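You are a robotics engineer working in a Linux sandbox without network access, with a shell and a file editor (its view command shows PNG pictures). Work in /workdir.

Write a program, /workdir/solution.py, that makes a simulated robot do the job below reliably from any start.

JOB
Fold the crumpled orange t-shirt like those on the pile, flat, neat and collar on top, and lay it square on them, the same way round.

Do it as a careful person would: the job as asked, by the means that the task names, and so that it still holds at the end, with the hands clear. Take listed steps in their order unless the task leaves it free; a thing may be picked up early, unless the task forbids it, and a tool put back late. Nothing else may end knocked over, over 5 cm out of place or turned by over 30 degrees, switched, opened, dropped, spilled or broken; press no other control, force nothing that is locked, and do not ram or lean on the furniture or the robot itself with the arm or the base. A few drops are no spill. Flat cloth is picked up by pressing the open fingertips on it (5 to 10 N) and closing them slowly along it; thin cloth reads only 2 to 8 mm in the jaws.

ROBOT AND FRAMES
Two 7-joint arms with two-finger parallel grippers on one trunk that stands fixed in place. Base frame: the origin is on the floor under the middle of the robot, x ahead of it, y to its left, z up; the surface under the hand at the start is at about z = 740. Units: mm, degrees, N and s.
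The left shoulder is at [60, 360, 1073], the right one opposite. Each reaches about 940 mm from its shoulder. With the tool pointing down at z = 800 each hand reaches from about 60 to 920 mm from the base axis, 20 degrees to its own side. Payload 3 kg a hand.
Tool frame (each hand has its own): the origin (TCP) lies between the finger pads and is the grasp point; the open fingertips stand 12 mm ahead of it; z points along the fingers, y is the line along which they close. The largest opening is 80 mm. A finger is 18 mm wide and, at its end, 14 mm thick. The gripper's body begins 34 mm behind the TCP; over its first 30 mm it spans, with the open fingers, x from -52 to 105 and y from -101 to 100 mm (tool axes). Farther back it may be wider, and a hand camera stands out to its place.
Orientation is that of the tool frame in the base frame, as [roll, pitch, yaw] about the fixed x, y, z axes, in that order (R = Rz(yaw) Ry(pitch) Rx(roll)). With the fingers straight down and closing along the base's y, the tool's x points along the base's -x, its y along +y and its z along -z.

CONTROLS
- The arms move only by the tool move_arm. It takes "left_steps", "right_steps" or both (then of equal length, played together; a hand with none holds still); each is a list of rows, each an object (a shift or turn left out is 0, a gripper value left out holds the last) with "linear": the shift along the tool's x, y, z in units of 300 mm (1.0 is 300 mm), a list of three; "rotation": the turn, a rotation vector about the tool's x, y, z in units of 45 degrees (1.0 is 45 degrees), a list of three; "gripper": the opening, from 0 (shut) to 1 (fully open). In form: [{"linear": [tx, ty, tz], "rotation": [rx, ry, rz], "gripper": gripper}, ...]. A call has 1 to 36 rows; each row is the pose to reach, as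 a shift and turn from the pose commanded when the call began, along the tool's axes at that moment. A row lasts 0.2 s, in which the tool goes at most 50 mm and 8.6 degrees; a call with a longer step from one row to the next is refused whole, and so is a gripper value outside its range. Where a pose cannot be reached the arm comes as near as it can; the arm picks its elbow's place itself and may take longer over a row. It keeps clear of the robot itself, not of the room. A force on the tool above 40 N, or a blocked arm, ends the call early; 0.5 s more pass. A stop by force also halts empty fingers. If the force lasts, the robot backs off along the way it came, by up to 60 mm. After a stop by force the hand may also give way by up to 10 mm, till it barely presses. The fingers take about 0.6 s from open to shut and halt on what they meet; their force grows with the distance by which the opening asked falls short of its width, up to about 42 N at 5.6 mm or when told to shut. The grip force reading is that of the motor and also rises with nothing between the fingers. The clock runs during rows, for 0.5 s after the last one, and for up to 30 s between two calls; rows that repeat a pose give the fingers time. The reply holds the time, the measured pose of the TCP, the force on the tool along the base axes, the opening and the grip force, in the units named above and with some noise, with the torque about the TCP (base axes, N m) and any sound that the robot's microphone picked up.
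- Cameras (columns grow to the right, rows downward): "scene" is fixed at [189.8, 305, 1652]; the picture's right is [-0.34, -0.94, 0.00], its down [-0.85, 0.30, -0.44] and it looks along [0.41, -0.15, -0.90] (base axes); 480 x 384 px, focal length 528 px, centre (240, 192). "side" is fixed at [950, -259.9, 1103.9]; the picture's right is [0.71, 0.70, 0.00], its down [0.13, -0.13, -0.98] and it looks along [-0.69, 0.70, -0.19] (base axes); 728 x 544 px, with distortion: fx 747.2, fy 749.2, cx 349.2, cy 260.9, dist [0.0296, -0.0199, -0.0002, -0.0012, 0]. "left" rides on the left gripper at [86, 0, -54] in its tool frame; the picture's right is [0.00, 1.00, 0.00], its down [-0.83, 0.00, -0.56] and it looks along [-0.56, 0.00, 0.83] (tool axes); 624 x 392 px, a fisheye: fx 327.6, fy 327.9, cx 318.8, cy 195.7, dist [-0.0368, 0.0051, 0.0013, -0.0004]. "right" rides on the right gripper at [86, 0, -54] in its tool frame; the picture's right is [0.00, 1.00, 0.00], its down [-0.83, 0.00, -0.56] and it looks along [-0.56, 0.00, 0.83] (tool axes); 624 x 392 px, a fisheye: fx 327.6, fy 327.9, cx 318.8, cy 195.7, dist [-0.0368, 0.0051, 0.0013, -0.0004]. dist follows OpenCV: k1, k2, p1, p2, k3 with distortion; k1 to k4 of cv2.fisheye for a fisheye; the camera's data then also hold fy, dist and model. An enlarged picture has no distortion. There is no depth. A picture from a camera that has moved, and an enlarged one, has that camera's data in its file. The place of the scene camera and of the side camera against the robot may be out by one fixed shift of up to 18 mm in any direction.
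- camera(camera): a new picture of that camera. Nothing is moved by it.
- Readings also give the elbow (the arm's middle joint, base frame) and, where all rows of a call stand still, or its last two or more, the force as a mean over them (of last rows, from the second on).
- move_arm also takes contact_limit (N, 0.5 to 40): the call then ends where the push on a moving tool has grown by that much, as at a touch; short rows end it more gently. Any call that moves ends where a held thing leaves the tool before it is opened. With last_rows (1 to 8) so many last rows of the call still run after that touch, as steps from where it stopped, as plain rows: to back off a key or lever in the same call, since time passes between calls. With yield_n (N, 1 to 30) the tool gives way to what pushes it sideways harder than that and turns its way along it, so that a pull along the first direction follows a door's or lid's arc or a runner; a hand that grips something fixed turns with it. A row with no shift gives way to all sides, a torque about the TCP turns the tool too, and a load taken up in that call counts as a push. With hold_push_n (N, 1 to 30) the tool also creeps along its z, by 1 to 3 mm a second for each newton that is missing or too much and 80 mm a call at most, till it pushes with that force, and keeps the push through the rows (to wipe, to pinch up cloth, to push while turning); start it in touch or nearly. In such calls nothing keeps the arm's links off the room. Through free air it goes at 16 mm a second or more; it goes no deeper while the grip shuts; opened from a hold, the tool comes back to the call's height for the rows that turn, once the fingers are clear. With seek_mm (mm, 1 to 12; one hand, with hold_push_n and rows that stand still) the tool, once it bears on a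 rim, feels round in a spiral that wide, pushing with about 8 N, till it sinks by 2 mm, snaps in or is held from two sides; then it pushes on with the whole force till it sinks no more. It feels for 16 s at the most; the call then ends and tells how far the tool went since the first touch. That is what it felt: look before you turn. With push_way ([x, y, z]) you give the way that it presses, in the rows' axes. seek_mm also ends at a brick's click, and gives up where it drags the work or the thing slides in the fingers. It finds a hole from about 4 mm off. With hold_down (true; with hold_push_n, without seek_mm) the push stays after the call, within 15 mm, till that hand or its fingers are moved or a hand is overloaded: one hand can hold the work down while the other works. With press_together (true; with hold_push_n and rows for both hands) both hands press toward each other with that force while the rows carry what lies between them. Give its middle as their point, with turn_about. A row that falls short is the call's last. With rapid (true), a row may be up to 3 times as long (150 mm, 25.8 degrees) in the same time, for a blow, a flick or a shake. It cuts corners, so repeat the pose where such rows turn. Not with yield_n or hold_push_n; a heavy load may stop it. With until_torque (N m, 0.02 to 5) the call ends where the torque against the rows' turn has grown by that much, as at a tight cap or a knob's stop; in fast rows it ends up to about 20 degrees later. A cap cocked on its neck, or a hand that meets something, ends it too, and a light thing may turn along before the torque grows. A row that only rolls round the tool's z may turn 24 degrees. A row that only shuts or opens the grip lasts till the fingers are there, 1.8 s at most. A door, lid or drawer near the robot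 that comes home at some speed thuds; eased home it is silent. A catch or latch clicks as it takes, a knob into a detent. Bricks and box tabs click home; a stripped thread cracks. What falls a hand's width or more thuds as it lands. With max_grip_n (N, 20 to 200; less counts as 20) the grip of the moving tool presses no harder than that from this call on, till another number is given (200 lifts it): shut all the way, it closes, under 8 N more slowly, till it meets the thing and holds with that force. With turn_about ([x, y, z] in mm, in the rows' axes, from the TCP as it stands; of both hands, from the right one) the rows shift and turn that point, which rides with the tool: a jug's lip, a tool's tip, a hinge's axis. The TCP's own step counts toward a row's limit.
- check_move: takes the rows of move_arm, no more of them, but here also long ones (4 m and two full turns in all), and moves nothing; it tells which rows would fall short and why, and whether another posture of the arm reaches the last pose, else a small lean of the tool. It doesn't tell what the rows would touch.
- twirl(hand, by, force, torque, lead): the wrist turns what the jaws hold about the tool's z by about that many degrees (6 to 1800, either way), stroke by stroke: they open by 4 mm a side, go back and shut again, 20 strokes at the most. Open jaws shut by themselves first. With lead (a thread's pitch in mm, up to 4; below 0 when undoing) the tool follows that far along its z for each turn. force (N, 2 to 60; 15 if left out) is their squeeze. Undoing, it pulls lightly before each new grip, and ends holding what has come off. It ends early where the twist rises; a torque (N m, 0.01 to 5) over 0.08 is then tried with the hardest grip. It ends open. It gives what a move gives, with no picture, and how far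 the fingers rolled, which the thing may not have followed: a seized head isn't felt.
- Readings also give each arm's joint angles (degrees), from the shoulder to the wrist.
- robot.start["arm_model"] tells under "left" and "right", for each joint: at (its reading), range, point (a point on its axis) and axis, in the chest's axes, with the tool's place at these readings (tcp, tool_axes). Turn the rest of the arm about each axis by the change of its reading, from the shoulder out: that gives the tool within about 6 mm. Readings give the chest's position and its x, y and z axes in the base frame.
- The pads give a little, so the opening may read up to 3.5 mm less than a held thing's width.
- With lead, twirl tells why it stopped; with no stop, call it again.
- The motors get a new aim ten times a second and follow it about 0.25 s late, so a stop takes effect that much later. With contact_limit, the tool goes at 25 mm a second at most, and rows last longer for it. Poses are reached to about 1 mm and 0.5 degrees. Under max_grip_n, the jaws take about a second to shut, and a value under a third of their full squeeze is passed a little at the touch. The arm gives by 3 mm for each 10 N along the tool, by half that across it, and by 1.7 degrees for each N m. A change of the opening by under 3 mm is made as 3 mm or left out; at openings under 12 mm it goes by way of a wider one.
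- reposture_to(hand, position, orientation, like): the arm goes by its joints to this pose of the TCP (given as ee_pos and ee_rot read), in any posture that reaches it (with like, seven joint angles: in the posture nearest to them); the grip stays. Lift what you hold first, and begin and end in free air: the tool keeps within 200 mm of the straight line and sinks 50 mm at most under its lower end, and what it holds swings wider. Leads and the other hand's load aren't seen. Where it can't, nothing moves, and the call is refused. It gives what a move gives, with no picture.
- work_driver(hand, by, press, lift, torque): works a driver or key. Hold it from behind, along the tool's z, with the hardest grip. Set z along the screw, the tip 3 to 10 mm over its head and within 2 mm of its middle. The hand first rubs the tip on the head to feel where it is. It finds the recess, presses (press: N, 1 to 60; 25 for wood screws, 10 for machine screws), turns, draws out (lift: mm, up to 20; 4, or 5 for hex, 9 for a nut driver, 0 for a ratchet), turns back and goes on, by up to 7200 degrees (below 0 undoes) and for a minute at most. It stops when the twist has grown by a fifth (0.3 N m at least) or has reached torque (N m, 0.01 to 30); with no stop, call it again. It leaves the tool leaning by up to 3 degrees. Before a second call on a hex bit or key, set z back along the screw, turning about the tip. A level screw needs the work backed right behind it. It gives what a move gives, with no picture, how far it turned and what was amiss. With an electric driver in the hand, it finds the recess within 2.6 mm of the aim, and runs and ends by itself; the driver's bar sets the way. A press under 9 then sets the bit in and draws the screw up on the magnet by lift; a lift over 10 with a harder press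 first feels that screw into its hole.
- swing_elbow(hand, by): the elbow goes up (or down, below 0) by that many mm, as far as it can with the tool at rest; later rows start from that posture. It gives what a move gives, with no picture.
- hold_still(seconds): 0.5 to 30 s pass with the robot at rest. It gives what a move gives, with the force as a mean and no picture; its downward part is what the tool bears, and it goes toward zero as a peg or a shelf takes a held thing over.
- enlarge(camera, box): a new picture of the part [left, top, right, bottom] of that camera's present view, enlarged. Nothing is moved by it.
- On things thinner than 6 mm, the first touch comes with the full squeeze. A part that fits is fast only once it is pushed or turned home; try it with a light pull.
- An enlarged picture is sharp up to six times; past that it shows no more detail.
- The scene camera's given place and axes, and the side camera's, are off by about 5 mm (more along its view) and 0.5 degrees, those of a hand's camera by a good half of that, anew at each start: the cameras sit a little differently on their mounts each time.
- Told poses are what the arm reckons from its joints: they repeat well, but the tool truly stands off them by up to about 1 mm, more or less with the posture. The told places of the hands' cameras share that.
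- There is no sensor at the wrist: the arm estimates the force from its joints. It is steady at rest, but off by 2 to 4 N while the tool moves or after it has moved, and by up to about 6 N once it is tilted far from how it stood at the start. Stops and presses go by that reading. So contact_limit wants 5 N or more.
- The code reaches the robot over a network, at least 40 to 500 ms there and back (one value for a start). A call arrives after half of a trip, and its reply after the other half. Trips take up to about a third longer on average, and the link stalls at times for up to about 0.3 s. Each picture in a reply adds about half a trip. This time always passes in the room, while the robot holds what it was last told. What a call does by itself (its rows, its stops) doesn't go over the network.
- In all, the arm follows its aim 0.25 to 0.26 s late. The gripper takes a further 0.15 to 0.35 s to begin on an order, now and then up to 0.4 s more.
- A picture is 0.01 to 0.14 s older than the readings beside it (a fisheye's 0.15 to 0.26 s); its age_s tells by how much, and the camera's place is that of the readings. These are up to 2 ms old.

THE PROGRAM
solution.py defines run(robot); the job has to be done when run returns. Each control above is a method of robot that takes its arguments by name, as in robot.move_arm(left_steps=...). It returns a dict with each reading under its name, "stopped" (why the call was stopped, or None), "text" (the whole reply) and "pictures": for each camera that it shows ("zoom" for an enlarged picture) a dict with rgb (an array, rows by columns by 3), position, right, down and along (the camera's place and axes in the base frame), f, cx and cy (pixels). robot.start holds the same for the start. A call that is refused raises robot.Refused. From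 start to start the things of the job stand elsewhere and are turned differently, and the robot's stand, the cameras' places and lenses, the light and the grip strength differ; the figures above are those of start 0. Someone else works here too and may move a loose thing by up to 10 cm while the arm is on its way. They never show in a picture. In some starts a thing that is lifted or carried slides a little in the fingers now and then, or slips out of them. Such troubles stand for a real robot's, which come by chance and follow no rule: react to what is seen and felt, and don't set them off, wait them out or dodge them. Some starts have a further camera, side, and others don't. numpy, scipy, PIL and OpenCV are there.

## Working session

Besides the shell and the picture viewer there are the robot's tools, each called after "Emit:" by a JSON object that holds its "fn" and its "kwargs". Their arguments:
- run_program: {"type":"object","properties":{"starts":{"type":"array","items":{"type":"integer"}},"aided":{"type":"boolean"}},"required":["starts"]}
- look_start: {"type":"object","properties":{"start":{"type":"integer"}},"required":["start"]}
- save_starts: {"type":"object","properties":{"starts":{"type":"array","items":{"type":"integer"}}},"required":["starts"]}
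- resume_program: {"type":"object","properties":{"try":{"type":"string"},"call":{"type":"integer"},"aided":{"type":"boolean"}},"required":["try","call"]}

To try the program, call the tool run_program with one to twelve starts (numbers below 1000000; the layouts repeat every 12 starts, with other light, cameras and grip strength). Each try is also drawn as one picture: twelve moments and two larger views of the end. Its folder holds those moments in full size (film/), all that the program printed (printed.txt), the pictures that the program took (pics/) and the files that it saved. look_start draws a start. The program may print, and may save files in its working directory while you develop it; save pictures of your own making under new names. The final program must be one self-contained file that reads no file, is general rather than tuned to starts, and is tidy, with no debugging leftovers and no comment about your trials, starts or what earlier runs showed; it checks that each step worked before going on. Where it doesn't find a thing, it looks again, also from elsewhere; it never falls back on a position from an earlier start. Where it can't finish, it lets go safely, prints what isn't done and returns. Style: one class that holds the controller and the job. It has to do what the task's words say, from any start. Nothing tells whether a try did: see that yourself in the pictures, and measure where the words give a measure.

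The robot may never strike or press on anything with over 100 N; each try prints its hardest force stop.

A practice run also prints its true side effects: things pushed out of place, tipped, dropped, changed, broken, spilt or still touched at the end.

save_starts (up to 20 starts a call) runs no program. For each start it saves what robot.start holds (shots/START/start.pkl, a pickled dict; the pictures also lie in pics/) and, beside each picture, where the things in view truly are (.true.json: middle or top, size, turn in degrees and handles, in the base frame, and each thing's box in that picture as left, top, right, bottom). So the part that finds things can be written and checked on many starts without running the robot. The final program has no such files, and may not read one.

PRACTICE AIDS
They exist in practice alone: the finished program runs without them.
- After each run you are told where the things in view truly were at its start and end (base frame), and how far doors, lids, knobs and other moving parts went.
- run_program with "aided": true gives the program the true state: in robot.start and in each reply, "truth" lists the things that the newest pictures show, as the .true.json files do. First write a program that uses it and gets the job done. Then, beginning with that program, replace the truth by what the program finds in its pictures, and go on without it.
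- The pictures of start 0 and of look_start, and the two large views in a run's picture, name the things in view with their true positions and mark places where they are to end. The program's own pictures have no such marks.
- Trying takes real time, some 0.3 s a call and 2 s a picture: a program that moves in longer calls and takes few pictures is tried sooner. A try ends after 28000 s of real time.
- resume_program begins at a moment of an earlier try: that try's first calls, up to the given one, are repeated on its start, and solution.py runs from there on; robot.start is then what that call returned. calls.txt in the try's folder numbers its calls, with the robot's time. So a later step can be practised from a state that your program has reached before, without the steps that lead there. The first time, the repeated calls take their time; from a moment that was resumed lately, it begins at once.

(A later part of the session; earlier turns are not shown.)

View /workdir/tmp/c.png

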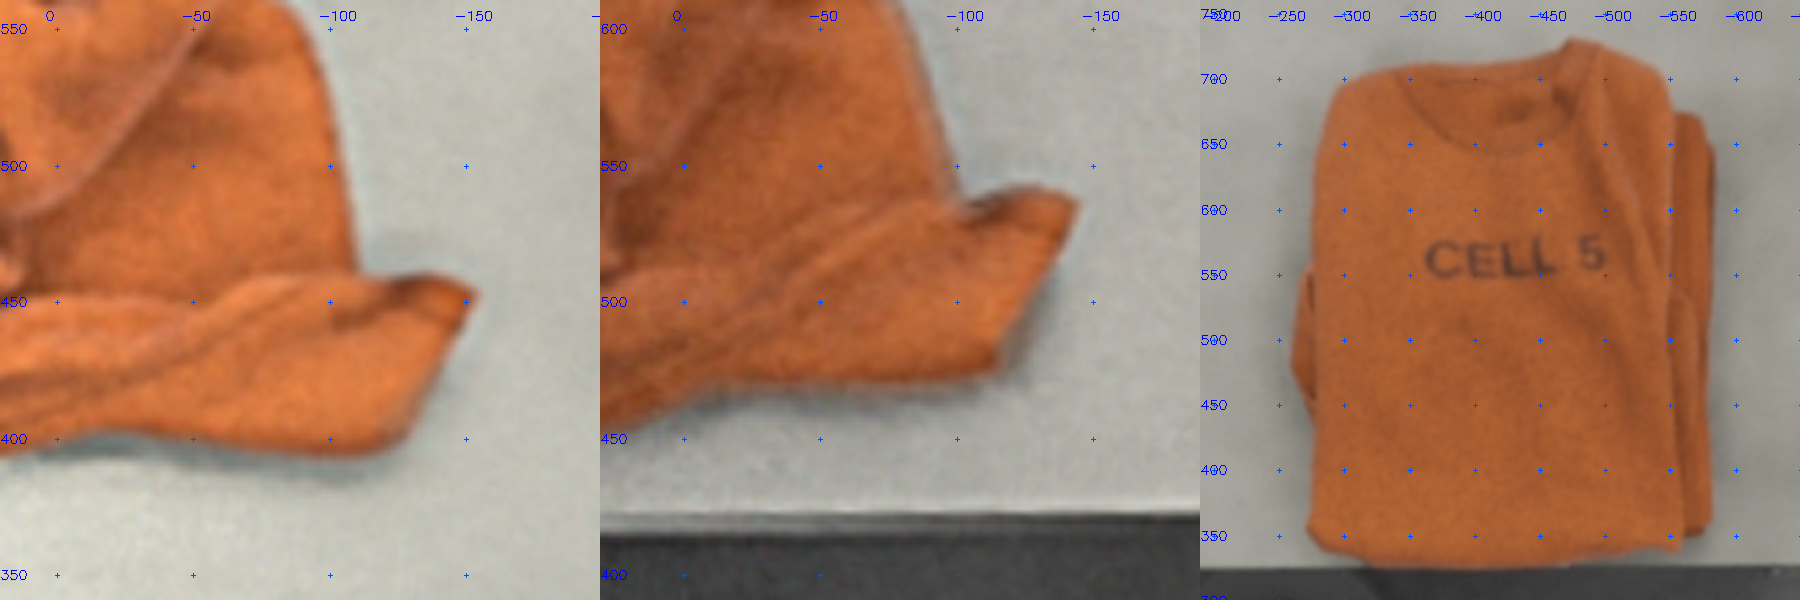

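```bash
cd /workdir && cat main.py
```

```text
"""Fold a crumpled orange t-shirt and lay it on the pile of folded ones."""
import cv2
import numpy as np
from scipy.spatial.transform import Rotation

HANDS = ("left", "right")

# The robot (mm, degrees).
SHOULDER = {"left": np.array([60.0, 360.0, 1073.0]), "right": np.array([60.0, -360.0, 1073.0])}
TOOL_LENGTH, WRIST_OFFSET = 207.6, 88.0
WRIST_RANGE = (270.0, 708.0)
YAW_RANGE = {"left": np.array([-200.0, 110.0]), "right": np.array([-110.0, 200.0])}
FINGERTIP = 12.0
FINGERS_DOWN = Rotation.from_matrix(np.diag([-1.0, 1.0, -1.0]))
TABLE_Z = 740.0

# The map of the table.
CELL = 2.0
MAP_X, MAP_Y = np.meshgrid(np.arange(1200.0, 150.0, -CELL), np.arange(1050.0, -1050.0, -CELL), indexing="ij")

# The shirt.
HALF_WIDTH, LENGTH, SLEEVE = 240.0, 670.0, 125.0
COLLAR = [(-34, 140), (-17, 92), (0, 76), (-12, 55), (-20, 20), (-20, -20), (-12, -55), (0, -76), (-17, -92), (-34, -140)]
FLANK = [(-34, -140), (-60, -212), (-172, -368), (-292, -292), (-278, -243), (-400, -243)]
PINCH, WIDE_PINCH = 38.0, 62.0
PILE_HEIGHT = 39.0


class Setback(Exception):
    """A step did not work."""


def unit(degrees):
    return np.array([np.cos(np.radians(degrees)), np.sin(np.radians(degrees))])


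def heading(vector):
    return np.degrees(np.arctan2(vector[1], vector[0]))


def nearest_turn(angle, to, period=360.0):
    return to + (angle - to + period / 2) % period - period / 2


def place(xy, height, yaw, lean=(0.0, 0.0)):
    """A hand pose: fingertips `height` over the table at xy, turned by yaw, leaning by degrees along x and y."""
    return np.array([xy[0], xy[1], TABLE_Z + FINGERTIP + height, yaw, lean[0], lean[1]], float)


def raised(pose, up):
    return pose + [0, 0, up, 0, 0, 0]


def cells(points):
    points = np.asarray(points, float)
    return np.round(np.stack([MAP_Y[0, 0] - points[..., 1], MAP_X[0, 0] - points[..., 0]], -1) / CELL).astype(np.int32)


def sample(grid, points):
    at = cells(points)
    return grid[np.clip(at[..., 1], 0, grid.shape[0] - 1), np.clip(at[..., 0], 0, grid.shape[1] - 1)]


def points_of(mask):
    return np.stack([MAP_X[mask], MAP_Y[mask]], -1)


def outline_of(mask):
    contours = cv2.findContours(mask.astype(np.uint8), cv2.RETR_EXTERNAL, cv2.CHAIN_APPROX_NONE)[0]
    column, row = max(contours, key=cv2.contourArea)[:, 0].T
    return np.stack([MAP_X[row, column], MAP_Y[row, column]], -1)


def dotted(corners, step):
    corners = np.asarray(corners, float)
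    way = np.concatenate([[0], np.cumsum(np.linalg.norm(np.diff(corners, axis=0), axis=1))])
    return np.column_stack([np.interp(np.arange(0, way[-1], step), way, column) for column in corners.T])


def disc(radius):
    size = 2 * int(round(radius / CELL)) + 1
    return cv2.getStructuringElement(cv2.MORPH_ELLIPSE, (size, size))


def blobs(mask, least_area=8000.0):
    """The connected parts of a mask with their holes filled, largest first."""
    mask = cv2.morphologyEx(mask.astype(np.uint8), cv2.MORPH_OPEN, disc(2))
    contours = cv2.findContours(mask, cv2.RETR_EXTERNAL, cv2.CHAIN_APPROX_NONE)[0]
    return [cv2.drawContours(np.zeros_like(mask), [c], 0, 1, -1) > 0
            for c in sorted(contours, key=cv2.contourArea, reverse=True) if cv2.contourArea(c) * CELL ** 2 > least_area]


class Frame:
    """Coordinates on the table: s along a heading (hem to collar), w to the left of it."""

    def __init__(self, origin, angle):
        self.origin, self.angle = np.asarray(origin, float), angle
        self.axes = np.array([unit(angle), unit(angle + 90)])

    def at(self, s, w):
        return self.origin + np.stack(np.broadcast_arrays(s, w), -1) @ self.axes

    def of(self, points):
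        return ((np.asarray(points) - self.origin) @ self.axes.T).T


class ShirtFolder:
    def __init__(self, robot):
        self.robot = robot
        self.state = robot.start
        self.aim = {hand: self.measured(hand, 0.0) for hand in HANDS}
        self.holding = set()

    def note(self, *what):
        pass

    # ---------------------------------------------------------------- motion

    def measured(self, hand, yaw_near):
        turn = Rotation.from_euler("xyz", self.state[hand + "_ee_rot"], degrees=True)
        fingers = turn.apply([0, 0, 1])
        lean = np.degrees(np.arccos(np.clip(-fingers[2], -1, 1))) * unit(heading(fingers))
        yaw = (self.attitude(0.0, lean).inv() * turn).as_rotvec(degrees=True)[2]
        return np.array([*self.state[hand + "_ee_pos"], nearest_turn(-yaw, yaw_near), *lean])

    @staticmethod
    def attitude(yaw, lean):
        tilt = Rotation.from_rotvec([lean[1], -lean[0], 0.0], degrees=True)
        return tilt * Rotation.from_euler("z", yaw, degrees=True) * FINGERS_DOWN

    @staticmethod
    def reaching(hand, pose):
        """The pose with the least extra lean that brings the wrist into its range, and by how much it still misses."""
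        offset = pose[:3] - SHOULDER[hand]
        extra = np.arange(-50.0, 90.0, 0.25)
        leans = pose[4:] + extra[:, None] * unit(heading(offset))
        size = np.radians(np.linalg.norm(leans, axis=1))
        fingers = np.column_stack([np.radians(leans) * np.sinc(size / np.pi)[:, None], -np.cos(size)])
        flange = offset - TOOL_LENGTH * fingers
        along = np.sum(flange * fingers, axis=1)
        wrist = np.hypot(along, np.sqrt(np.maximum(np.sum(flange ** 2, axis=1) - along ** 2, 0)) - WRIST_OFFSET)
        miss = np.abs(wrist - np.clip(wrist, *WRIST_RANGE))
        best = np.argmin(miss + 0.2 * np.abs(extra))
        yaw = np.clip(pose[3], *(heading(offset) + YAW_RANGE[hand]))
        return np.array([*pose[:3], yaw, *leans[best]]), miss[best]

    def farthest_x(self, hand, y, height):
        return next((x for x in np.arange(1000.0, 400.0, -10.0) if self.reaching(hand, place((x, y), height, 0))[1] < 0.5), 400.0)

    def move(self, ways, speed=48.0, ease=1, opening=None, **options):
        """Take the hands through their lists of poses, in step with each other."""
        ways = {hand: np.vstack([self.aim[hand], way]) for hand, way in ways.items()}
        legs = len(next(iter(ways.values()))) - 1

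        def along(hand, times):
            way = ways[hand]
            poses = np.column_stack([np.interp(times, np.arange(legs + 1), column) for column in way.T])
            return np.array([self.reaching(hand, pose)[0] for pose in poses])

        fine = np.linspace(0, legs, 16 * legs + 1)
        cost = np.full(len(fine) - 1, 1e-3)
        for hand in ways:
            step = np.diff(along(hand, fine), axis=0)
            cost = np.maximum.reduce([cost, np.linalg.norm(step[:, :3], axis=1) / speed, np.linalg.norm(step[:, 3:], axis=1) / 7.5])
        total = np.concatenate([[0], np.cumsum(cost)])
        if ease > 1:
            marks = np.linspace(0, total[-1], int(np.ceil(total[-1])) + 1)
            marks = np.convolve(np.pad(marks, ease - 1, mode="edge"), np.ones(ease) / ease, "valid")[1:]
        else:
            marks = np.concatenate([np.linspace(a, b, int(np.ceil(b - a)) + 1)[1:] for a, b in zip(total[:-1:16], total[16::16])])
        return self.play({hand: along(hand, np.interp(marks, total, fine)) for hand in ways}, opening, **options)

    def play(self, rows, opening=None, **options):
        rows = {hand: np.vstack([self.aim[hand], poses]) for hand, poses in rows.items()}
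        steps = [np.diff(poses, axis=0) for poses in rows.values()]
        parts = np.max([np.maximum(np.linalg.norm(d[:, :3], axis=1) / 49.5, np.linalg.norm(d[:, 3:], axis=1) / 8.2) for d in steps], axis=0)
        times = np.concatenate([i + np.arange(1, n + 1) / n for i, n in enumerate(np.floor(parts).astype(int) + 1)])
        rows = {hand: np.column_stack([np.interp(times, np.arange(len(poses)), c) for c in poses.T]) for hand, poses in rows.items()}
        for first in range(0, len(times), 36):
            steps = {hand + "_steps": [self.row(hand, pose, opening) for pose in poses[first:first + 36]] for hand, poses in rows.items()}
            self.state = self.robot.move_arm(**steps, **options)
            short = False
            for hand, poses in rows.items():
                goal = poses[first:first + 36][-1]
                here = self.measured(hand, (goal[3] + self.aim[hand][3]) / 2)
                miss = np.linalg.norm(here[:3] - goal[:3])
                astray = miss > 7 or np.linalg.norm(here[3:] - goal[3:]) > 3 or "hand out of reach" in self.state["text"]
                self.aim[hand] = here if astray or self.state["stopped"] else goal
                short |= miss > 15
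            self.note("move")
            for hand in self.holding:
                if self.state[hand + "_opening"] < 0.8:
                    raise Setback("the shirt slipped from the %s hand" % hand)
            if short or self.state["stopped"]:
                return False
        return True

    def row(self, hand, pose, opening):
        start = self.aim[hand]
        back = self.attitude(start[3], start[4:]).inv()
        row = {"linear": (back.apply(pose[:3] - start[:3]) / 300).tolist(),
               "rotation": ((back * self.attitude(pose[3], pose[4:])).as_rotvec(degrees=True) / 45).tolist()}
        if opening is not None:
            row["gripper"] = opening / 80
        return row

    def shifted(self, hand, xy=(0.0, 0.0), up=0.0):
        return self.aim[hand] + [xy[0], xy[1], up, 0, 0, 0]

    def carry(self, ways, speed=48.0, ease=1):
        if not self.move(ways, speed, ease):
            raise Setback("an arm could not follow its way")

    def travel(self, poses, opening):
        """Take empty hands through free air to their poses, and leave their elbows upright."""
        self.move({hand: [pose] for hand, pose in poses.items()}, opening=opening)
        for hand, pose in poses.items():
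            pose = self.reaching(hand, pose)[0]
            if abs(self.state[hand + "_joint angles"][2]) < 25 and np.linalg.norm(self.aim[hand] - pose) < 10:
                continue
            side, azimuth = (1 if hand == "right" else -1), heading(pose[:3] - SHOULDER[hand])
            try:
                self.state = self.robot.reposture_to(hand=hand, position=pose[:3].tolist(),
                                                     orientation=self.attitude(pose[3], pose[4:]).as_euler("xyz", degrees=True).tolist(),
                                                     like=[side * azimuth, 20, 0, 100, 0, 60, side * (azimuth - pose[3])])
            except self.robot.Refused as no:
                self.note("refused", str(no))
                continue
            self.aim[hand] = self.measured(hand, pose[3])
            self.note("move")

    def levelled(self, hand, pose):
        """The pose turned as little as it takes to bring both fingertips to one height."""
        lean = self.reaching(hand, pose)[0][4:]
        turn = next(turn for turn in sorted(range(-90, 91), key=abs) if abs(lean @ unit(pose[3] + turn + 90)) < 2.5)
        return pose + [0, 0, 0, turn, 0, 0]

    def press(self, poses, opening, thickness, force):
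        """Set the open fingertips on the cloth that lies at these poses, with about that force."""
        poses = {hand: self.levelled(hand, pose) for hand, pose in poses.items()}
        self.travel({hand: raised(pose, 110) for hand, pose in poses.items()}, opening)
        self.carry({hand: [raised(pose, thickness)] for hand, pose in poses.items()}, 30)
        free = set(poses)
        while free:
            self.move({hand: [raised(poses[hand], 0.4)] for hand in free}, speed=2.5, contact_limit=8)
            stop = self.state["stopped"] or ""
            free = {hand for hand in free if stop and hand not in stop}
        depth = {hand: self.state[hand + "_ee_pos"][2] - 0.3 * force for hand in poses}
        self.play({hand: [self.shifted(hand, up=depth[hand] - self.aim[hand][2])] for hand in poses})

    def pinch(self, grips, opening=PINCH, thickness=12.0, force=9.0):
        self.press(grips, opening, thickness, force)
        self.play({hand: [self.aim[hand]] for hand in grips}, opening / 2)
        for _ in range(3):
            if self.play({hand: [self.aim[hand]] for hand in grips}, 0.0):
                break
        self.holding |= set(grips)
        for hand in grips:
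            if self.state[hand + "_opening"] < 1.0:
                raise Setback("the %s hand caught no cloth" % hand)

    def let_go(self, hands, sweep=(0.0, 0.0), opening=40.0):
        self.holding -= set(hands)
        sweep = np.asarray(sweep, float)
        self.play({hand: [self.aim[hand]] for hand in hands}, opening)
        self.move({hand: [self.shifted(hand, sweep), self.shifted(hand, 1.3 * sweep, 80)] for hand in hands}, speed=25)

    # ---------------------------------------------------------------- seeing

    @staticmethod
    def laid_flat(picture, height):
        rays = np.dstack([MAP_X, MAP_Y, np.full_like(MAP_X, TABLE_Z + height)]).astype(np.float32) - np.float32(picture["position"])
        x, y, z = (rays @ np.float32(picture[axis]) for axis in ("right", "down", "along"))
        radius = np.hypot(x, y) + 1e-6
        angle = np.arctan2(radius, z)
        scale = angle * np.polyval(np.float32([*picture["dist"][::-1], 1]), angle ** 2) / radius
        column = np.float32(picture["f"] * scale * x + picture["cx"] - 0.5)
        row = np.float32(picture["fy"] * scale * y + picture["cy"] - 0.5)
        rows, columns = picture["rgb"].shape[:2]
        seen = (column > 1) & (column < columns - 2) & (row > 1) & (row < rows - 2) & (angle < 1.05)
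        # The open fingers hide the sides of the picture's lower part.
        seen &= (y < 0.27 * z) | ((np.abs(x) < 0.32 * z) & (y < 0.55 * z))
        return cv2.remap(picture["rgb"], column, row, cv2.INTER_LINEAR).astype(np.float32), seen * (rays[..., 2] ** 2 / np.sum(rays ** 2, axis=2)) ** 6

    def look(self, spots, height=4.0):
        """Look down with the hands' cameras at their spots (x, y); the result is a colour map of the table."""
        self.travel({hand: place((x - 60, y), 540, 0, (-15, 0)) for hand, (x, y) in spots.items()}, 80)
        self.pictures = [self.robot.camera(camera=hand)["pictures"][hand] for hand in spots]
        return self.merged(height)

    def merged(self, height):
        views = [self.laid_flat(picture, height) for picture in self.pictures]
        weight = sum(good for _, good in views)
        return sum(colour * good[..., None] for colour, good in views) / np.maximum(weight, 1e-9)[..., None]

    @staticmethod
    def orange(colour):
        return (colour[..., 0] - colour[..., 1]) / (colour.sum(axis=2) + 20) > 0.11

    def survey(self):
        y = np.mean([self.aim[hand][1] for hand in HANDS])
        colour = self.look({"left": (510, y + 150), "right": (510, y - 350)}, 0.0)
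        self.find_table(colour)
        self.find_pile()

    def find_table(self, colour):
        cloth = np.any(blobs(self.orange(colour), 40000), axis=0).astype(np.uint8)
        grey = cv2.blur(colour.min(axis=2), (3, 3))
        bright = np.percentile(grey[(cv2.dilate(cloth, disc(60)) > cv2.dilate(cloth, disc(30)))], 60)
< truncated lines 311-349 >
...ilter2D(mask.astype(np.float32), -1, kernel / kernel.sum())
        score = np.linalg.norm(outline - middle, axis=1) - 400 * sample(around, outline)
        found = []
        while len(found) < 4 and np.isfinite(score.max()):
            found.append(outline[np.argmax(score)])
            score[np.linalg.norm(outline - found[-1], axis=1) < 200] = -np.inf
        return found

    @staticmethod
    def inward(mask, tip, radius=50):
        cloth = points_of(mask)
        return heading(cloth[np.linalg.norm(cloth - tip, axis=1) < radius].mean(axis=0) - tip)

    @staticmethod
    def edge(mask, frame, s, side):
        """For each s, the outermost w of the cloth on that side (+1 or -1)."""
        w = side * np.arange(450.0, -450.0, -1.0)
        inside = sample(mask, frame.at(np.asarray(s, float)[:, None], w[None, :]))
        return np.where(inside.any(axis=1), w[inside.argmax(axis=1)], np.nan)

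    @staticmethod
    def end(mask, frame, w, side):
        """For each w, the outermost s of the cloth at that end (+1 or -1)."""
        s = side * np.arange(900.0, -900.0, -1.0)
        inside = sample(mask, frame.at(s[None, :], np.asarray(w, float)[:, None]))
        return np.where(inside.any(axis=1), s[inside.argmax(axis=1)], np.nan)

    @staticmethod
    def straight(s, w):
        s, w = s[np.isfinite(w)], w[np.isfinite(w)]
        if len(s) < 5:
            raise Setback("an edge of the shirt is missing")
        i, j = np.triu_indices(len(s), len(s) // 3)
        slope = np.median((w[j] - w[i]) / (s[j] - s[i]))
        return slope, np.median(w - slope * s)

    @staticmethod
    def innermost(mask, margin, direction):
        """The point farthest in that direction that has cloth all around it."""
        inner = points_of(cv2.erode(mask.astype(np.uint8), disc(margin)) > 0)
        return inner[np.argmax(inner @ unit(direction))]

    def chest_frame(self, mask):
        """The frame at the collar of a shirt that lies crosswise, and how well collar and far flank fit its outline."""
        depth = sum(cv2.distanceTransform(side.astype(np.uint8), cv2.DIST_L2, 5) for side in (mask, ~mask)) * CELL - CELL / 2
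        nearness = 1 / (1 + (depth / 6) ** 2)
        parts = dotted(COLLAR, 6), dotted(FLANK, 14)
        cloth = points_of(mask)
        top = cloth[:, 1].max()
        origins = np.stack(np.meshgrid(np.arange(cloth[:, 0].min(), cloth[:, 0].max(), 4), np.arange(top - 50, top + 30, 2)), -1).reshape(-1, 2)
        best = (0.0,)
        for angle in np.arange(66.0, 115.0, 1.5):
            fits = [sample(nearness, origins[:, None] + Frame((0, 0), angle).at(*part.T)).mean(axis=1) for part in parts]
            i = np.argmax(fits[0] + fits[1])
            if fits[0][i] + fits[1][i] > best[0]:
                best = fits[0][i] + fits[1][i], Frame(origins[i], angle), fits[0][i], fits[1][i]
        self.note("chest", best[1].origin, best[1].angle, 100 * best[2], 100 * best[3])
        return best[1:]

    def hem_frame(self, mask):
        """The frame at the far corner of the hem, and how much of that corner is missing."""
        outline = outline_of(mask)
        frame = Frame(outline[np.argmax(outline @ unit(-50))], 90.0)
        for _ in range(2):
            s, w = np.arange(30.0, 300.0, 10.0), np.arange(40.0, 220.0, 10.0)
            side, hem = self.straight(s, self.edge(mask, frame, s, -1)), self.straight(w, self.end(mask, frame, w, -1))
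            frame = Frame(frame.at(np.polyval(hem, side[1]), side[1]), frame.angle + np.degrees(np.arctan(side[0])))
        missing = np.linalg.norm(outline - frame.origin, axis=1).min()
        self.note("hem", frame.origin, frame.angle, missing, np.degrees(hem[0]))
        return frame, missing

    def packet_frame(self, mask):
        """The frame, length and width of the folded shirt, from the middle of its right end."""
        frame, size = self.rectangle(mask, 90.0)
        for _ in range(2):
            s = np.arange(40 - size[0] / 2, size[0] / 2 - 80, 10.0)
            near, far = (self.straight(s, self.edge(mask, frame, s, side)) for side in (1, -1))
            frame = Frame(frame.at(0, (near[1] + far[1]) / 2), frame.angle + np.degrees((near[0] + far[0]) / 2))
        w = np.arange(-100.0, 101.0, 10.0)
        first, last = np.nanmedian(self.end(mask, frame, w, -1)), np.nanmax(self.end(mask, frame, w, 1))
        self.note("packet", frame.at(first, 0), frame.angle, last - first, near[1] - far[1], np.degrees(near[0] - far[0]))
        return Frame(frame.at(first, 0), frame.angle), last - first, near[1] - far[1]

    # ---------------------------------------------------------------- the job

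    def choose_workplace(self):
        """Where the middle of the hem is to lie: beside the pile, on the table and in reach of both hands."""
        pile_side = self.pile.origin[1] + self.pile_size[1] / 2
        y = np.clip(-170.0, pile_side + 45, self.left_edge - LENGTH - 10)
        x_most = min(60 + np.sqrt(775 ** 2 - (y + 25 + 360) ** 2) - 215, 60 + np.sqrt(790 ** 2 - (y + 42 - 360) ** 2) - 100)
        self.work = np.array([max(self.near_edge + 150, min(x_most, 530.0)), y])
        self.note("work", self.work)

    def shake_out(self, mask):
        """Lift the shirt by its two most pointed ends and draw it out on the table; the right hand keeps its hold."""
        right, left = sorted(self.tips(mask)[:2], key=lambda tip: tip[1])
        yaw = {"left": -90, "right": 90}
        grips = {}
        for hand, tip in (("left", left), ("right", right)):
            inward = self.inward(mask, tip)
            grips[hand] = place(tip + 32 * unit(inward), 0, nearest_turn(inward, yaw[hand], 180.0))
        self.pinch(grips, 46, 30, 6)
        y = np.clip(200.0, self.work[1] + 290, self.left_edge - 260)
        far = self.farthest_x("right", y - 225, 700) - 20

        def way(*stations):
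            return {hand: [place((x, y + side * 215), height, yaw[hand]) for x, height in stations] for hand, side in (("left", 1), ("right", -1))}
        lift = way((far - 160, 600), (far - 60, 700), (far, 690))
        self.carry({hand: [self.shifted(hand, up=100), *lift[hand]] for hand in HANDS}, ease=6)
        self.note("snap")
        self.carry(way((far - 30, 635), (far - 230, 530), (340, 310)), ease=3)
        self.let_go(["left"])
        self.carry({"right": [self.shifted("right", (-20, -70), -50)]})
        return Frame((750 - LENGTH, y), 0.0)

    def turn_crosswise(self, frame):
        """Take the shoulder on the held side as well, and lay the shirt along the table's edge."""
        mask = self.shirt_in(self.look({"left": frame.at(LENGTH - 120, -20)}))
        spot = self.innermost(mask & (np.hypot(MAP_X - SHOULDER["left"][0], MAP_Y - SHOULDER["left"][1]) < 845), 30, frame.angle - 42)
        self.note("shoulder", spot)
        self.pinch({"left": place(spot, 0, frame.angle)}, 50)
        self.turn_over(545.0, {"left": 440.0, "right": 380.0}, {"left": 90, "right": 90})

    def turn_over(self, span, drops, yaw):
        """Lift the shirt by its side till it hangs by `drops` from the hands, and draw it out toward the robot."""
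        touch = self.work[0] + HALF_WIDTH + 15
        ys = {"right": self.work[1] + 25, "left": self.work[1] + 25 + span}
        # The hem's corner has to land before the rest of the lower edge, or it is turned under.
        landing = {"left": [(80, SLEEVE + 60), (140, SLEEVE + 35), (100, SLEEVE - 5), (5, 24), (-45, -8)],
                   "right": [(60, SLEEVE + 30), (70, 100), (50, 60), (5, -3), (-45, -30)]}
        ways = {}
        for hand, drop in drops.items():
            home = touch - drop - 5
            low = np.interp(np.hypot(home - SHOULDER[hand][0], ys[hand] - SHOULDER[hand][1]), [200, 290], [70, 16])
            stations = [(touch + x, drop + height) for x, height in landing[hand]]
            stations += [(touch - 0.31 * drop, 0.81 * drop), (touch - 0.71 * drop, 0.47 * drop), (touch - 0.95 * drop, 0.17 * drop),
                         (home, low + 8), (max(home, 2 * self.near_edge - home), low)]
            ways[hand] = [place((min(x, self.farthest_x(hand, ys[hand], height) - 5), ys[hand]), height, yaw[hand]) for x, height in stations]
        self.carry({hand: [self.shifted(hand, up=60), raised((self.aim[hand] + way[0]) / 2, 130), *way[:2]] for hand, way in ways.items()}, 40, ease=6)
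        self.note("snap")
        self.carry({hand: way[2:] for hand, way in ways.items()}, 32, ease=2)
        self.note("snap")
        self.let_go(HANDS, (-25, 0))

    def fold_near_side(self, mask):
        """Pinch the far crease's ends on the shirt's front; turned over, it lies face down with that side folded."""
        chest, _, _ = self.chest_frame(mask)
        hem, _ = self.hem_frame(mask)
        fingers = np.array([-1, 0, 1]) * (PINCH / 2 + 10)
        flap = HALF_WIDTH - 145
        spots = {"left": chest.at(np.nanmin(self.end(mask, chest, fingers - 145, 1)) - 14, -145),
                 "right": hem.at(np.nanmax(self.end(mask, hem, fingers + flap, -1)) + 22, flap)}
        line = spots["left"] - spots["right"]
        self.note("spots", spots["left"], spots["right"], np.linalg.norm(line))
        self.pinch({hand: place(spots[hand], 0, heading(line) + turn) for hand, turn in (("left", -180), ("right", 0))}, PINCH + 6)
        self.turn_over(1.015 * np.linalg.norm(line), {"left": 378.0, "right": 368.0}, {"left": -90, "right": 90})

    def fold_over(self, crease, way, lengths, height, sweep):
        """Carry the held edge over the crease points, along the unit vector `way`, and let go."""
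        ways = {}
        for hand, length in lengths.items():
            yaw = self.aim[hand][3]
            ways[hand] = [place(crease[hand][:2] + way * length * along, height + length * up, yaw, crease[hand][4:])
                          for along, up in ((-0.75, 0.45), (-0.4, 0.72), (0, 0.82), (0.45, 0.68), (0.8, 0.35), (1, 0))]
        self.carry(ways, 28, ease=2)
        self.note("snap")
        self.let_go(HANDS, sweep * way)

    def fold_far_side(self, mask):
        chest, _, _ = self.chest_frame(mask)
        hem, _ = self.hem_frame(mask)
        s = np.arange(-620.0, -60.0, 10.0)
        edge = self.edge(mask, chest, s, 1)
        slope, offset = self.straight(s, edge)
        self.note("near fold", edge[::5])
        crease = Frame(chest.at(0, offset - 280), chest.angle + np.degrees(np.arctan(slope)))
        spots = {"left": self.innermost(mask & (MAP_Y > chest.origin[1] - 330), PINCH / 2 + 12, crease.angle - 100), "right": hem.at(24, PINCH / 2 + 10)}
        self.note("spots", *crease.of(spots["left"]), *crease.of(spots["right"]))
        self.pinch({hand: place(spots[hand], 0, crease.angle + turn) for hand, turn in (("left", -180), ("right", 0))})
        self.fold_over({hand: place(crease.at(crease.of(spot)[0], 0), 0, 0) for hand, spot in spots.items()}, crease.axes[1],
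                       {hand: -crease.of(spot)[1] - PINCH / 2 - 4 for hand, spot in spots.items()}, 16, 45)

    @staticmethod
    def abreast(frame, hand, s, w, height):
        """The pose of a hand at the packet's end; the near hand leans away from the far one."""
        if hand == "left":
            return place(frame.at(s, -w), height, frame.angle - 270)
        return place(frame.at(s, w), height, frame.angle - 90, -15 * frame.axes[1])

    def fold_in_half(self, mask):
        frame, length, width = self.packet_frame(mask)
        w = width / 2 - 35
        hem = {hand: np.nanmax(self.end(mask, frame, side * w + np.array([-8, 0, 8]), -1)) for hand, side in (("left", -1), ("right", 1))}
        self.pinch({hand: self.abreast(frame, hand, hem[hand] + 12 + WIDE_PINCH / 2, w, 0) for hand in HANDS}, WIDE_PINCH, 22)
        crease = length - 358
        lengths = {hand: crease - hem[hand] - 12 - WIDE_PINCH - 10 for hand in HANDS}
        draw = next(draw for draw in range(40, 500, 5)
                    if np.linalg.norm(frame.at(crease + lengths["right"] + 70 - draw, w) - SHOULDER["right"][:2]) < 835)
        self.note("draw", draw)
        self.carry({hand: [self.shifted(hand, up=30), self.abreast(frame, hand, hem[hand] + 12 + WIDE_PINCH + 10 - draw, w, 30 if draw < 60 else 55)] for hand in HANDS}, 25, ease=2)
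        self.fold_over({hand: self.abreast(frame, hand, crease - draw, w, 0) for hand in HANDS}, frame.axes[0], lengths, 28, 60)

    def lay_on_pile(self, mask):
        frame, length, width = self.packet_frame(mask)
        w = width / 2 - 30
        aside = next(aside for aside in range(0, 400, 5) if np.linalg.norm(self.pile.at(185, w + aside) - SHOULDER["left"][:2]) < 925)
        self.note("aside", aside)
        self.pinch({hand: self.abreast(frame, hand, np.nanmedian(self.end(mask, frame, [side * w], -1)) + 12, w, 0)
                    for hand, side in (("left", -1), ("right", 1))}, WIDE_PINCH, 38)
        hang = length - 25
        goal = Frame(self.pile.at(0, aside), self.pile.angle + 180)
        turning = [Frame(frame.at(110, 0), angle) for angle in np.linspace(frame.angle, goal.angle, 6)]
        self.carry({hand: [self.abreast(frame, hand, 40, w, 70), self.abreast(frame, hand, 110, w, 250),
                           *[self.abreast(turned, hand, 0, w, hang + 45) for turned in turning],
                           self.abreast(goal, hand, -100, w, PILE_HEIGHT + hang + 40), self.abreast(goal, hand, -185, w, PILE_HEIGHT + hang + 35)]
                    for hand in HANDS}, 35, ease=4)
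        self.note("snap")
        home = 178 - 25
        stations = (-175, hang), (home - 0.66 * hang, 0.79 * hang), (home - 0.27 * hang, 0.45 * hang), (home - 20, 60), (home - 3, 25)
        self.carry({hand: [self.abreast(goal, hand, s, w, PILE_HEIGHT + height) for s, height in stations] for hand in HANDS}, 30, ease=2)
        self.note("snap")
        self.let_go(HANDS, 30 * goal.axes[0])
        self.travel({"left": place((450, 300), 400, 0)}, 80)
        self.look_at_pile()
        if aside:
            self.press({"right": place(self.pile.at(0, aside - width / 2 + 28), PILE_HEIGHT - 6, 90)}, 70, 40, 5)
            self.carry({"right": [self.shifted("right", -aside * self.pile.axes[1])]}, 12, ease=2)
            self.note("snap")
            self.carry({"right": [self.shifted("right", up=60)]}, 20)
            self.look_at_pile()

    def look_at_pile(self):
        colour = self.look({"right": self.pile.origin + [30, 0]}, 50.0)
        self.note("map", colour, blobs(self.orange(colour))[0])

    def run(self):
        try:
            self.survey()
            self.choose_workplace()
            self.turn_crosswise(self.shake_out(self.shirt_in(self.merged(6.0))))
            self.fold_near_side(self.look_at_work())
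            self.fold_far_side(self.look_at_work())
            self.fold_in_half(self.look_at_work(8.0))
            self.lay_on_pile(self.look_at_work(12.0))
        except Setback as trouble:
            print("Not done:", trouble)


def run(robot):
    ShirtFolder(robot).run()
```

```bash
cd /workdir; cat tmp/dev.py; cat tmp/grid.py; ls runs runs/014 runs/014/* | head -80
```

```text
import time as _time
class _Count:
    def __init__(self, robot): self._r = robot; self.n = 0
    def __getattr__(self, k):
        v = getattr(self._r, k)
        if k in ("move_arm", "camera", "enlarge", "hold_still", "check_move", "reposture_to", "swing_elbow"):
            def f(**kw):
                self.n += 1
                r = v(**kw)
                if k != "camera":
                    with open("full.txt", "a") as f: print(f"--- #{self.n} {k}", {a: (len(b) if a.endswith("steps") else b) for a, b in kw.items()}, "\n" + r["text"], file=f)
                return r
            return f
        return v

class Dev(ShirtFolder):
    t0 = _time.time(); k = 0
    def note(self, tag, *what):
        r = self.state
        np.set_printoptions(precision=1, suppress=True, legacy="1.25")
        with open("log.txt", "a") as f:
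            if tag == "move":
                tail = [t for t in r["text"].split("chest axes")[1].split("\n")[1:] if t and "so far" not in t and "as much as was asked" not in t]
                tail += [t.replace("out of reach, approached as far as the arm can", "SHORT") for t in r["text"].split("\n") if "out of reach" in t]
                print(f"  #{self.robot.n} t={r['time']} ({_time.time()-self.t0:.0f})", *[f"{s[0]}{np.round(r[s+'_ee_pos'],0).astype(int).tolist()} F{np.round(r[s+'_contact_force']).astype(int).tolist()} o{r[s+'_opening']} j{np.round(r[s+'_joint angles'])[[2,3,5,6]].astype(int).tolist()}".replace(", ", ",") for s in HANDS], *(["!!", tail] if tail else []), file=f)
                t = r.get("truth")
                for x in (t.get("things") if isinstance(t, dict) else t) or []:
                    if x["name"] == "orange t-shirt" and self.holding: print("      T", np.int32(x["own_corners"]).tolist(), x["neck"], file=f)
            elif tag == "snap":
                self.robot.camera(camera="side" if "side" in self.robot.start["pictures"] else "scene"); print("  snap", self.robot.n, file=f)
            elif tag == "map":
                Dev.k += 1
                cv2.imwrite(f"map{Dev.k:02d}.png", np.dstack([what[0][:, :, ::-1], 254 + what[1]]).astype(np.uint8))
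                print(f"map {Dev.k} after call {self.robot.n}", file=f)
            else:
                print(tag, *[round(w, 1) if isinstance(w, float) else w for w in what], file=f)

def run(robot):
    Dev(_Count(robot)).run()
import sys, cv2, numpy as np, os
# usage: grid.py RUN starts(comma) maps(comma) [zoom]  -> one row per start
run=sys.argv[1]; starts=sys.argv[2].split(','); maps=sys.argv[3].split(','); Z=float(sys.argv[4]) if len(sys.argv)>4 else 1
def tile(f,W,H=340):
    if not os.path.exists(f): return np.zeros((int(H*Z),int(W*Z),3),np.uint8)
    a=cv2.imread(f,-1); m=a[...,3]==255; im=a[...,:3].astype(np.float32)
    r,c=np.nonzero(m); c0=int(np.clip((c.min()+c.max()-W)//2,0,im.shape[1]-W)); r0=int(np.clip((r.min()+r.max()-H)//2,0,im.shape[0]-H))
    im=im[r0:r0+H,c0:c0+W]; im=np.clip(im+1.0*(im-cv2.GaussianBlur(im,(0,0),5))*m[r0:r0+H,c0:c0+W,None],0,255).astype(np.uint8)
    im=cv2.resize(im,(int(W*Z),int(H*Z)),interpolation=cv2.INTER_CUBIC)
    for x in range(200,1100,100):
        rr=int(((1200-x)/2-r0)*Z); cv2.putText(im,str(x),(0,rr+4),0,0.3,(255,0,0),1)
        for y in range(-1000,1100,100):
            cc=int(((1050-y)/2-c0)*Z); cv2.drawMarker(im,(cc,rr),(255,80,0),cv2.MARKER_CROSS,4,1)
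            if x==1000: cv2.putText(im,str(y),(cc-10,10),0,0.3,(255,0,0),1)
    cv2.putText(im,f.replace('runs/','').replace('.png',''),(3,im.shape[0]-5),0,0.45,(255,0,255),1); return im
W=int(sys.argv[5]) if len(sys.argv)>5 else 390
H=int(sys.argv[6]) if len(sys.argv)>6 else 320
T=[[tile(f'runs/{run}_start{s}/map{int(k):02d}.png',W,H) for s in starts] for k in maps]
cv2.imwrite('tmp/c.png',np.vstack([np.hstack(r) for r in T]))
runs:
002_start2
003_start7
003_start9
004_start0
004_start1
004_start10
004_start11
004_start2
004_start3
004_start4
004_start5
004_start6
004_start7
004_start8
004_start9
005_start2
006_start0
006_start11
006_start2
006_start5
006_start8
007_start0
008_start2
009_start14
010_start2
011_start2
012_start2
013_start0
013_start1
013_start11
013_start14
013_start3
013_start4
013_start5
013_start7
013_start8
014_start0
014_start1
014_start11
014_start2
014_start3
014_start4
014_start6
014_start8
014_start9ls: cannot access 'runs/014': No such file or directory
ls: cannot access 'runs/014/*': No such file or directory
```

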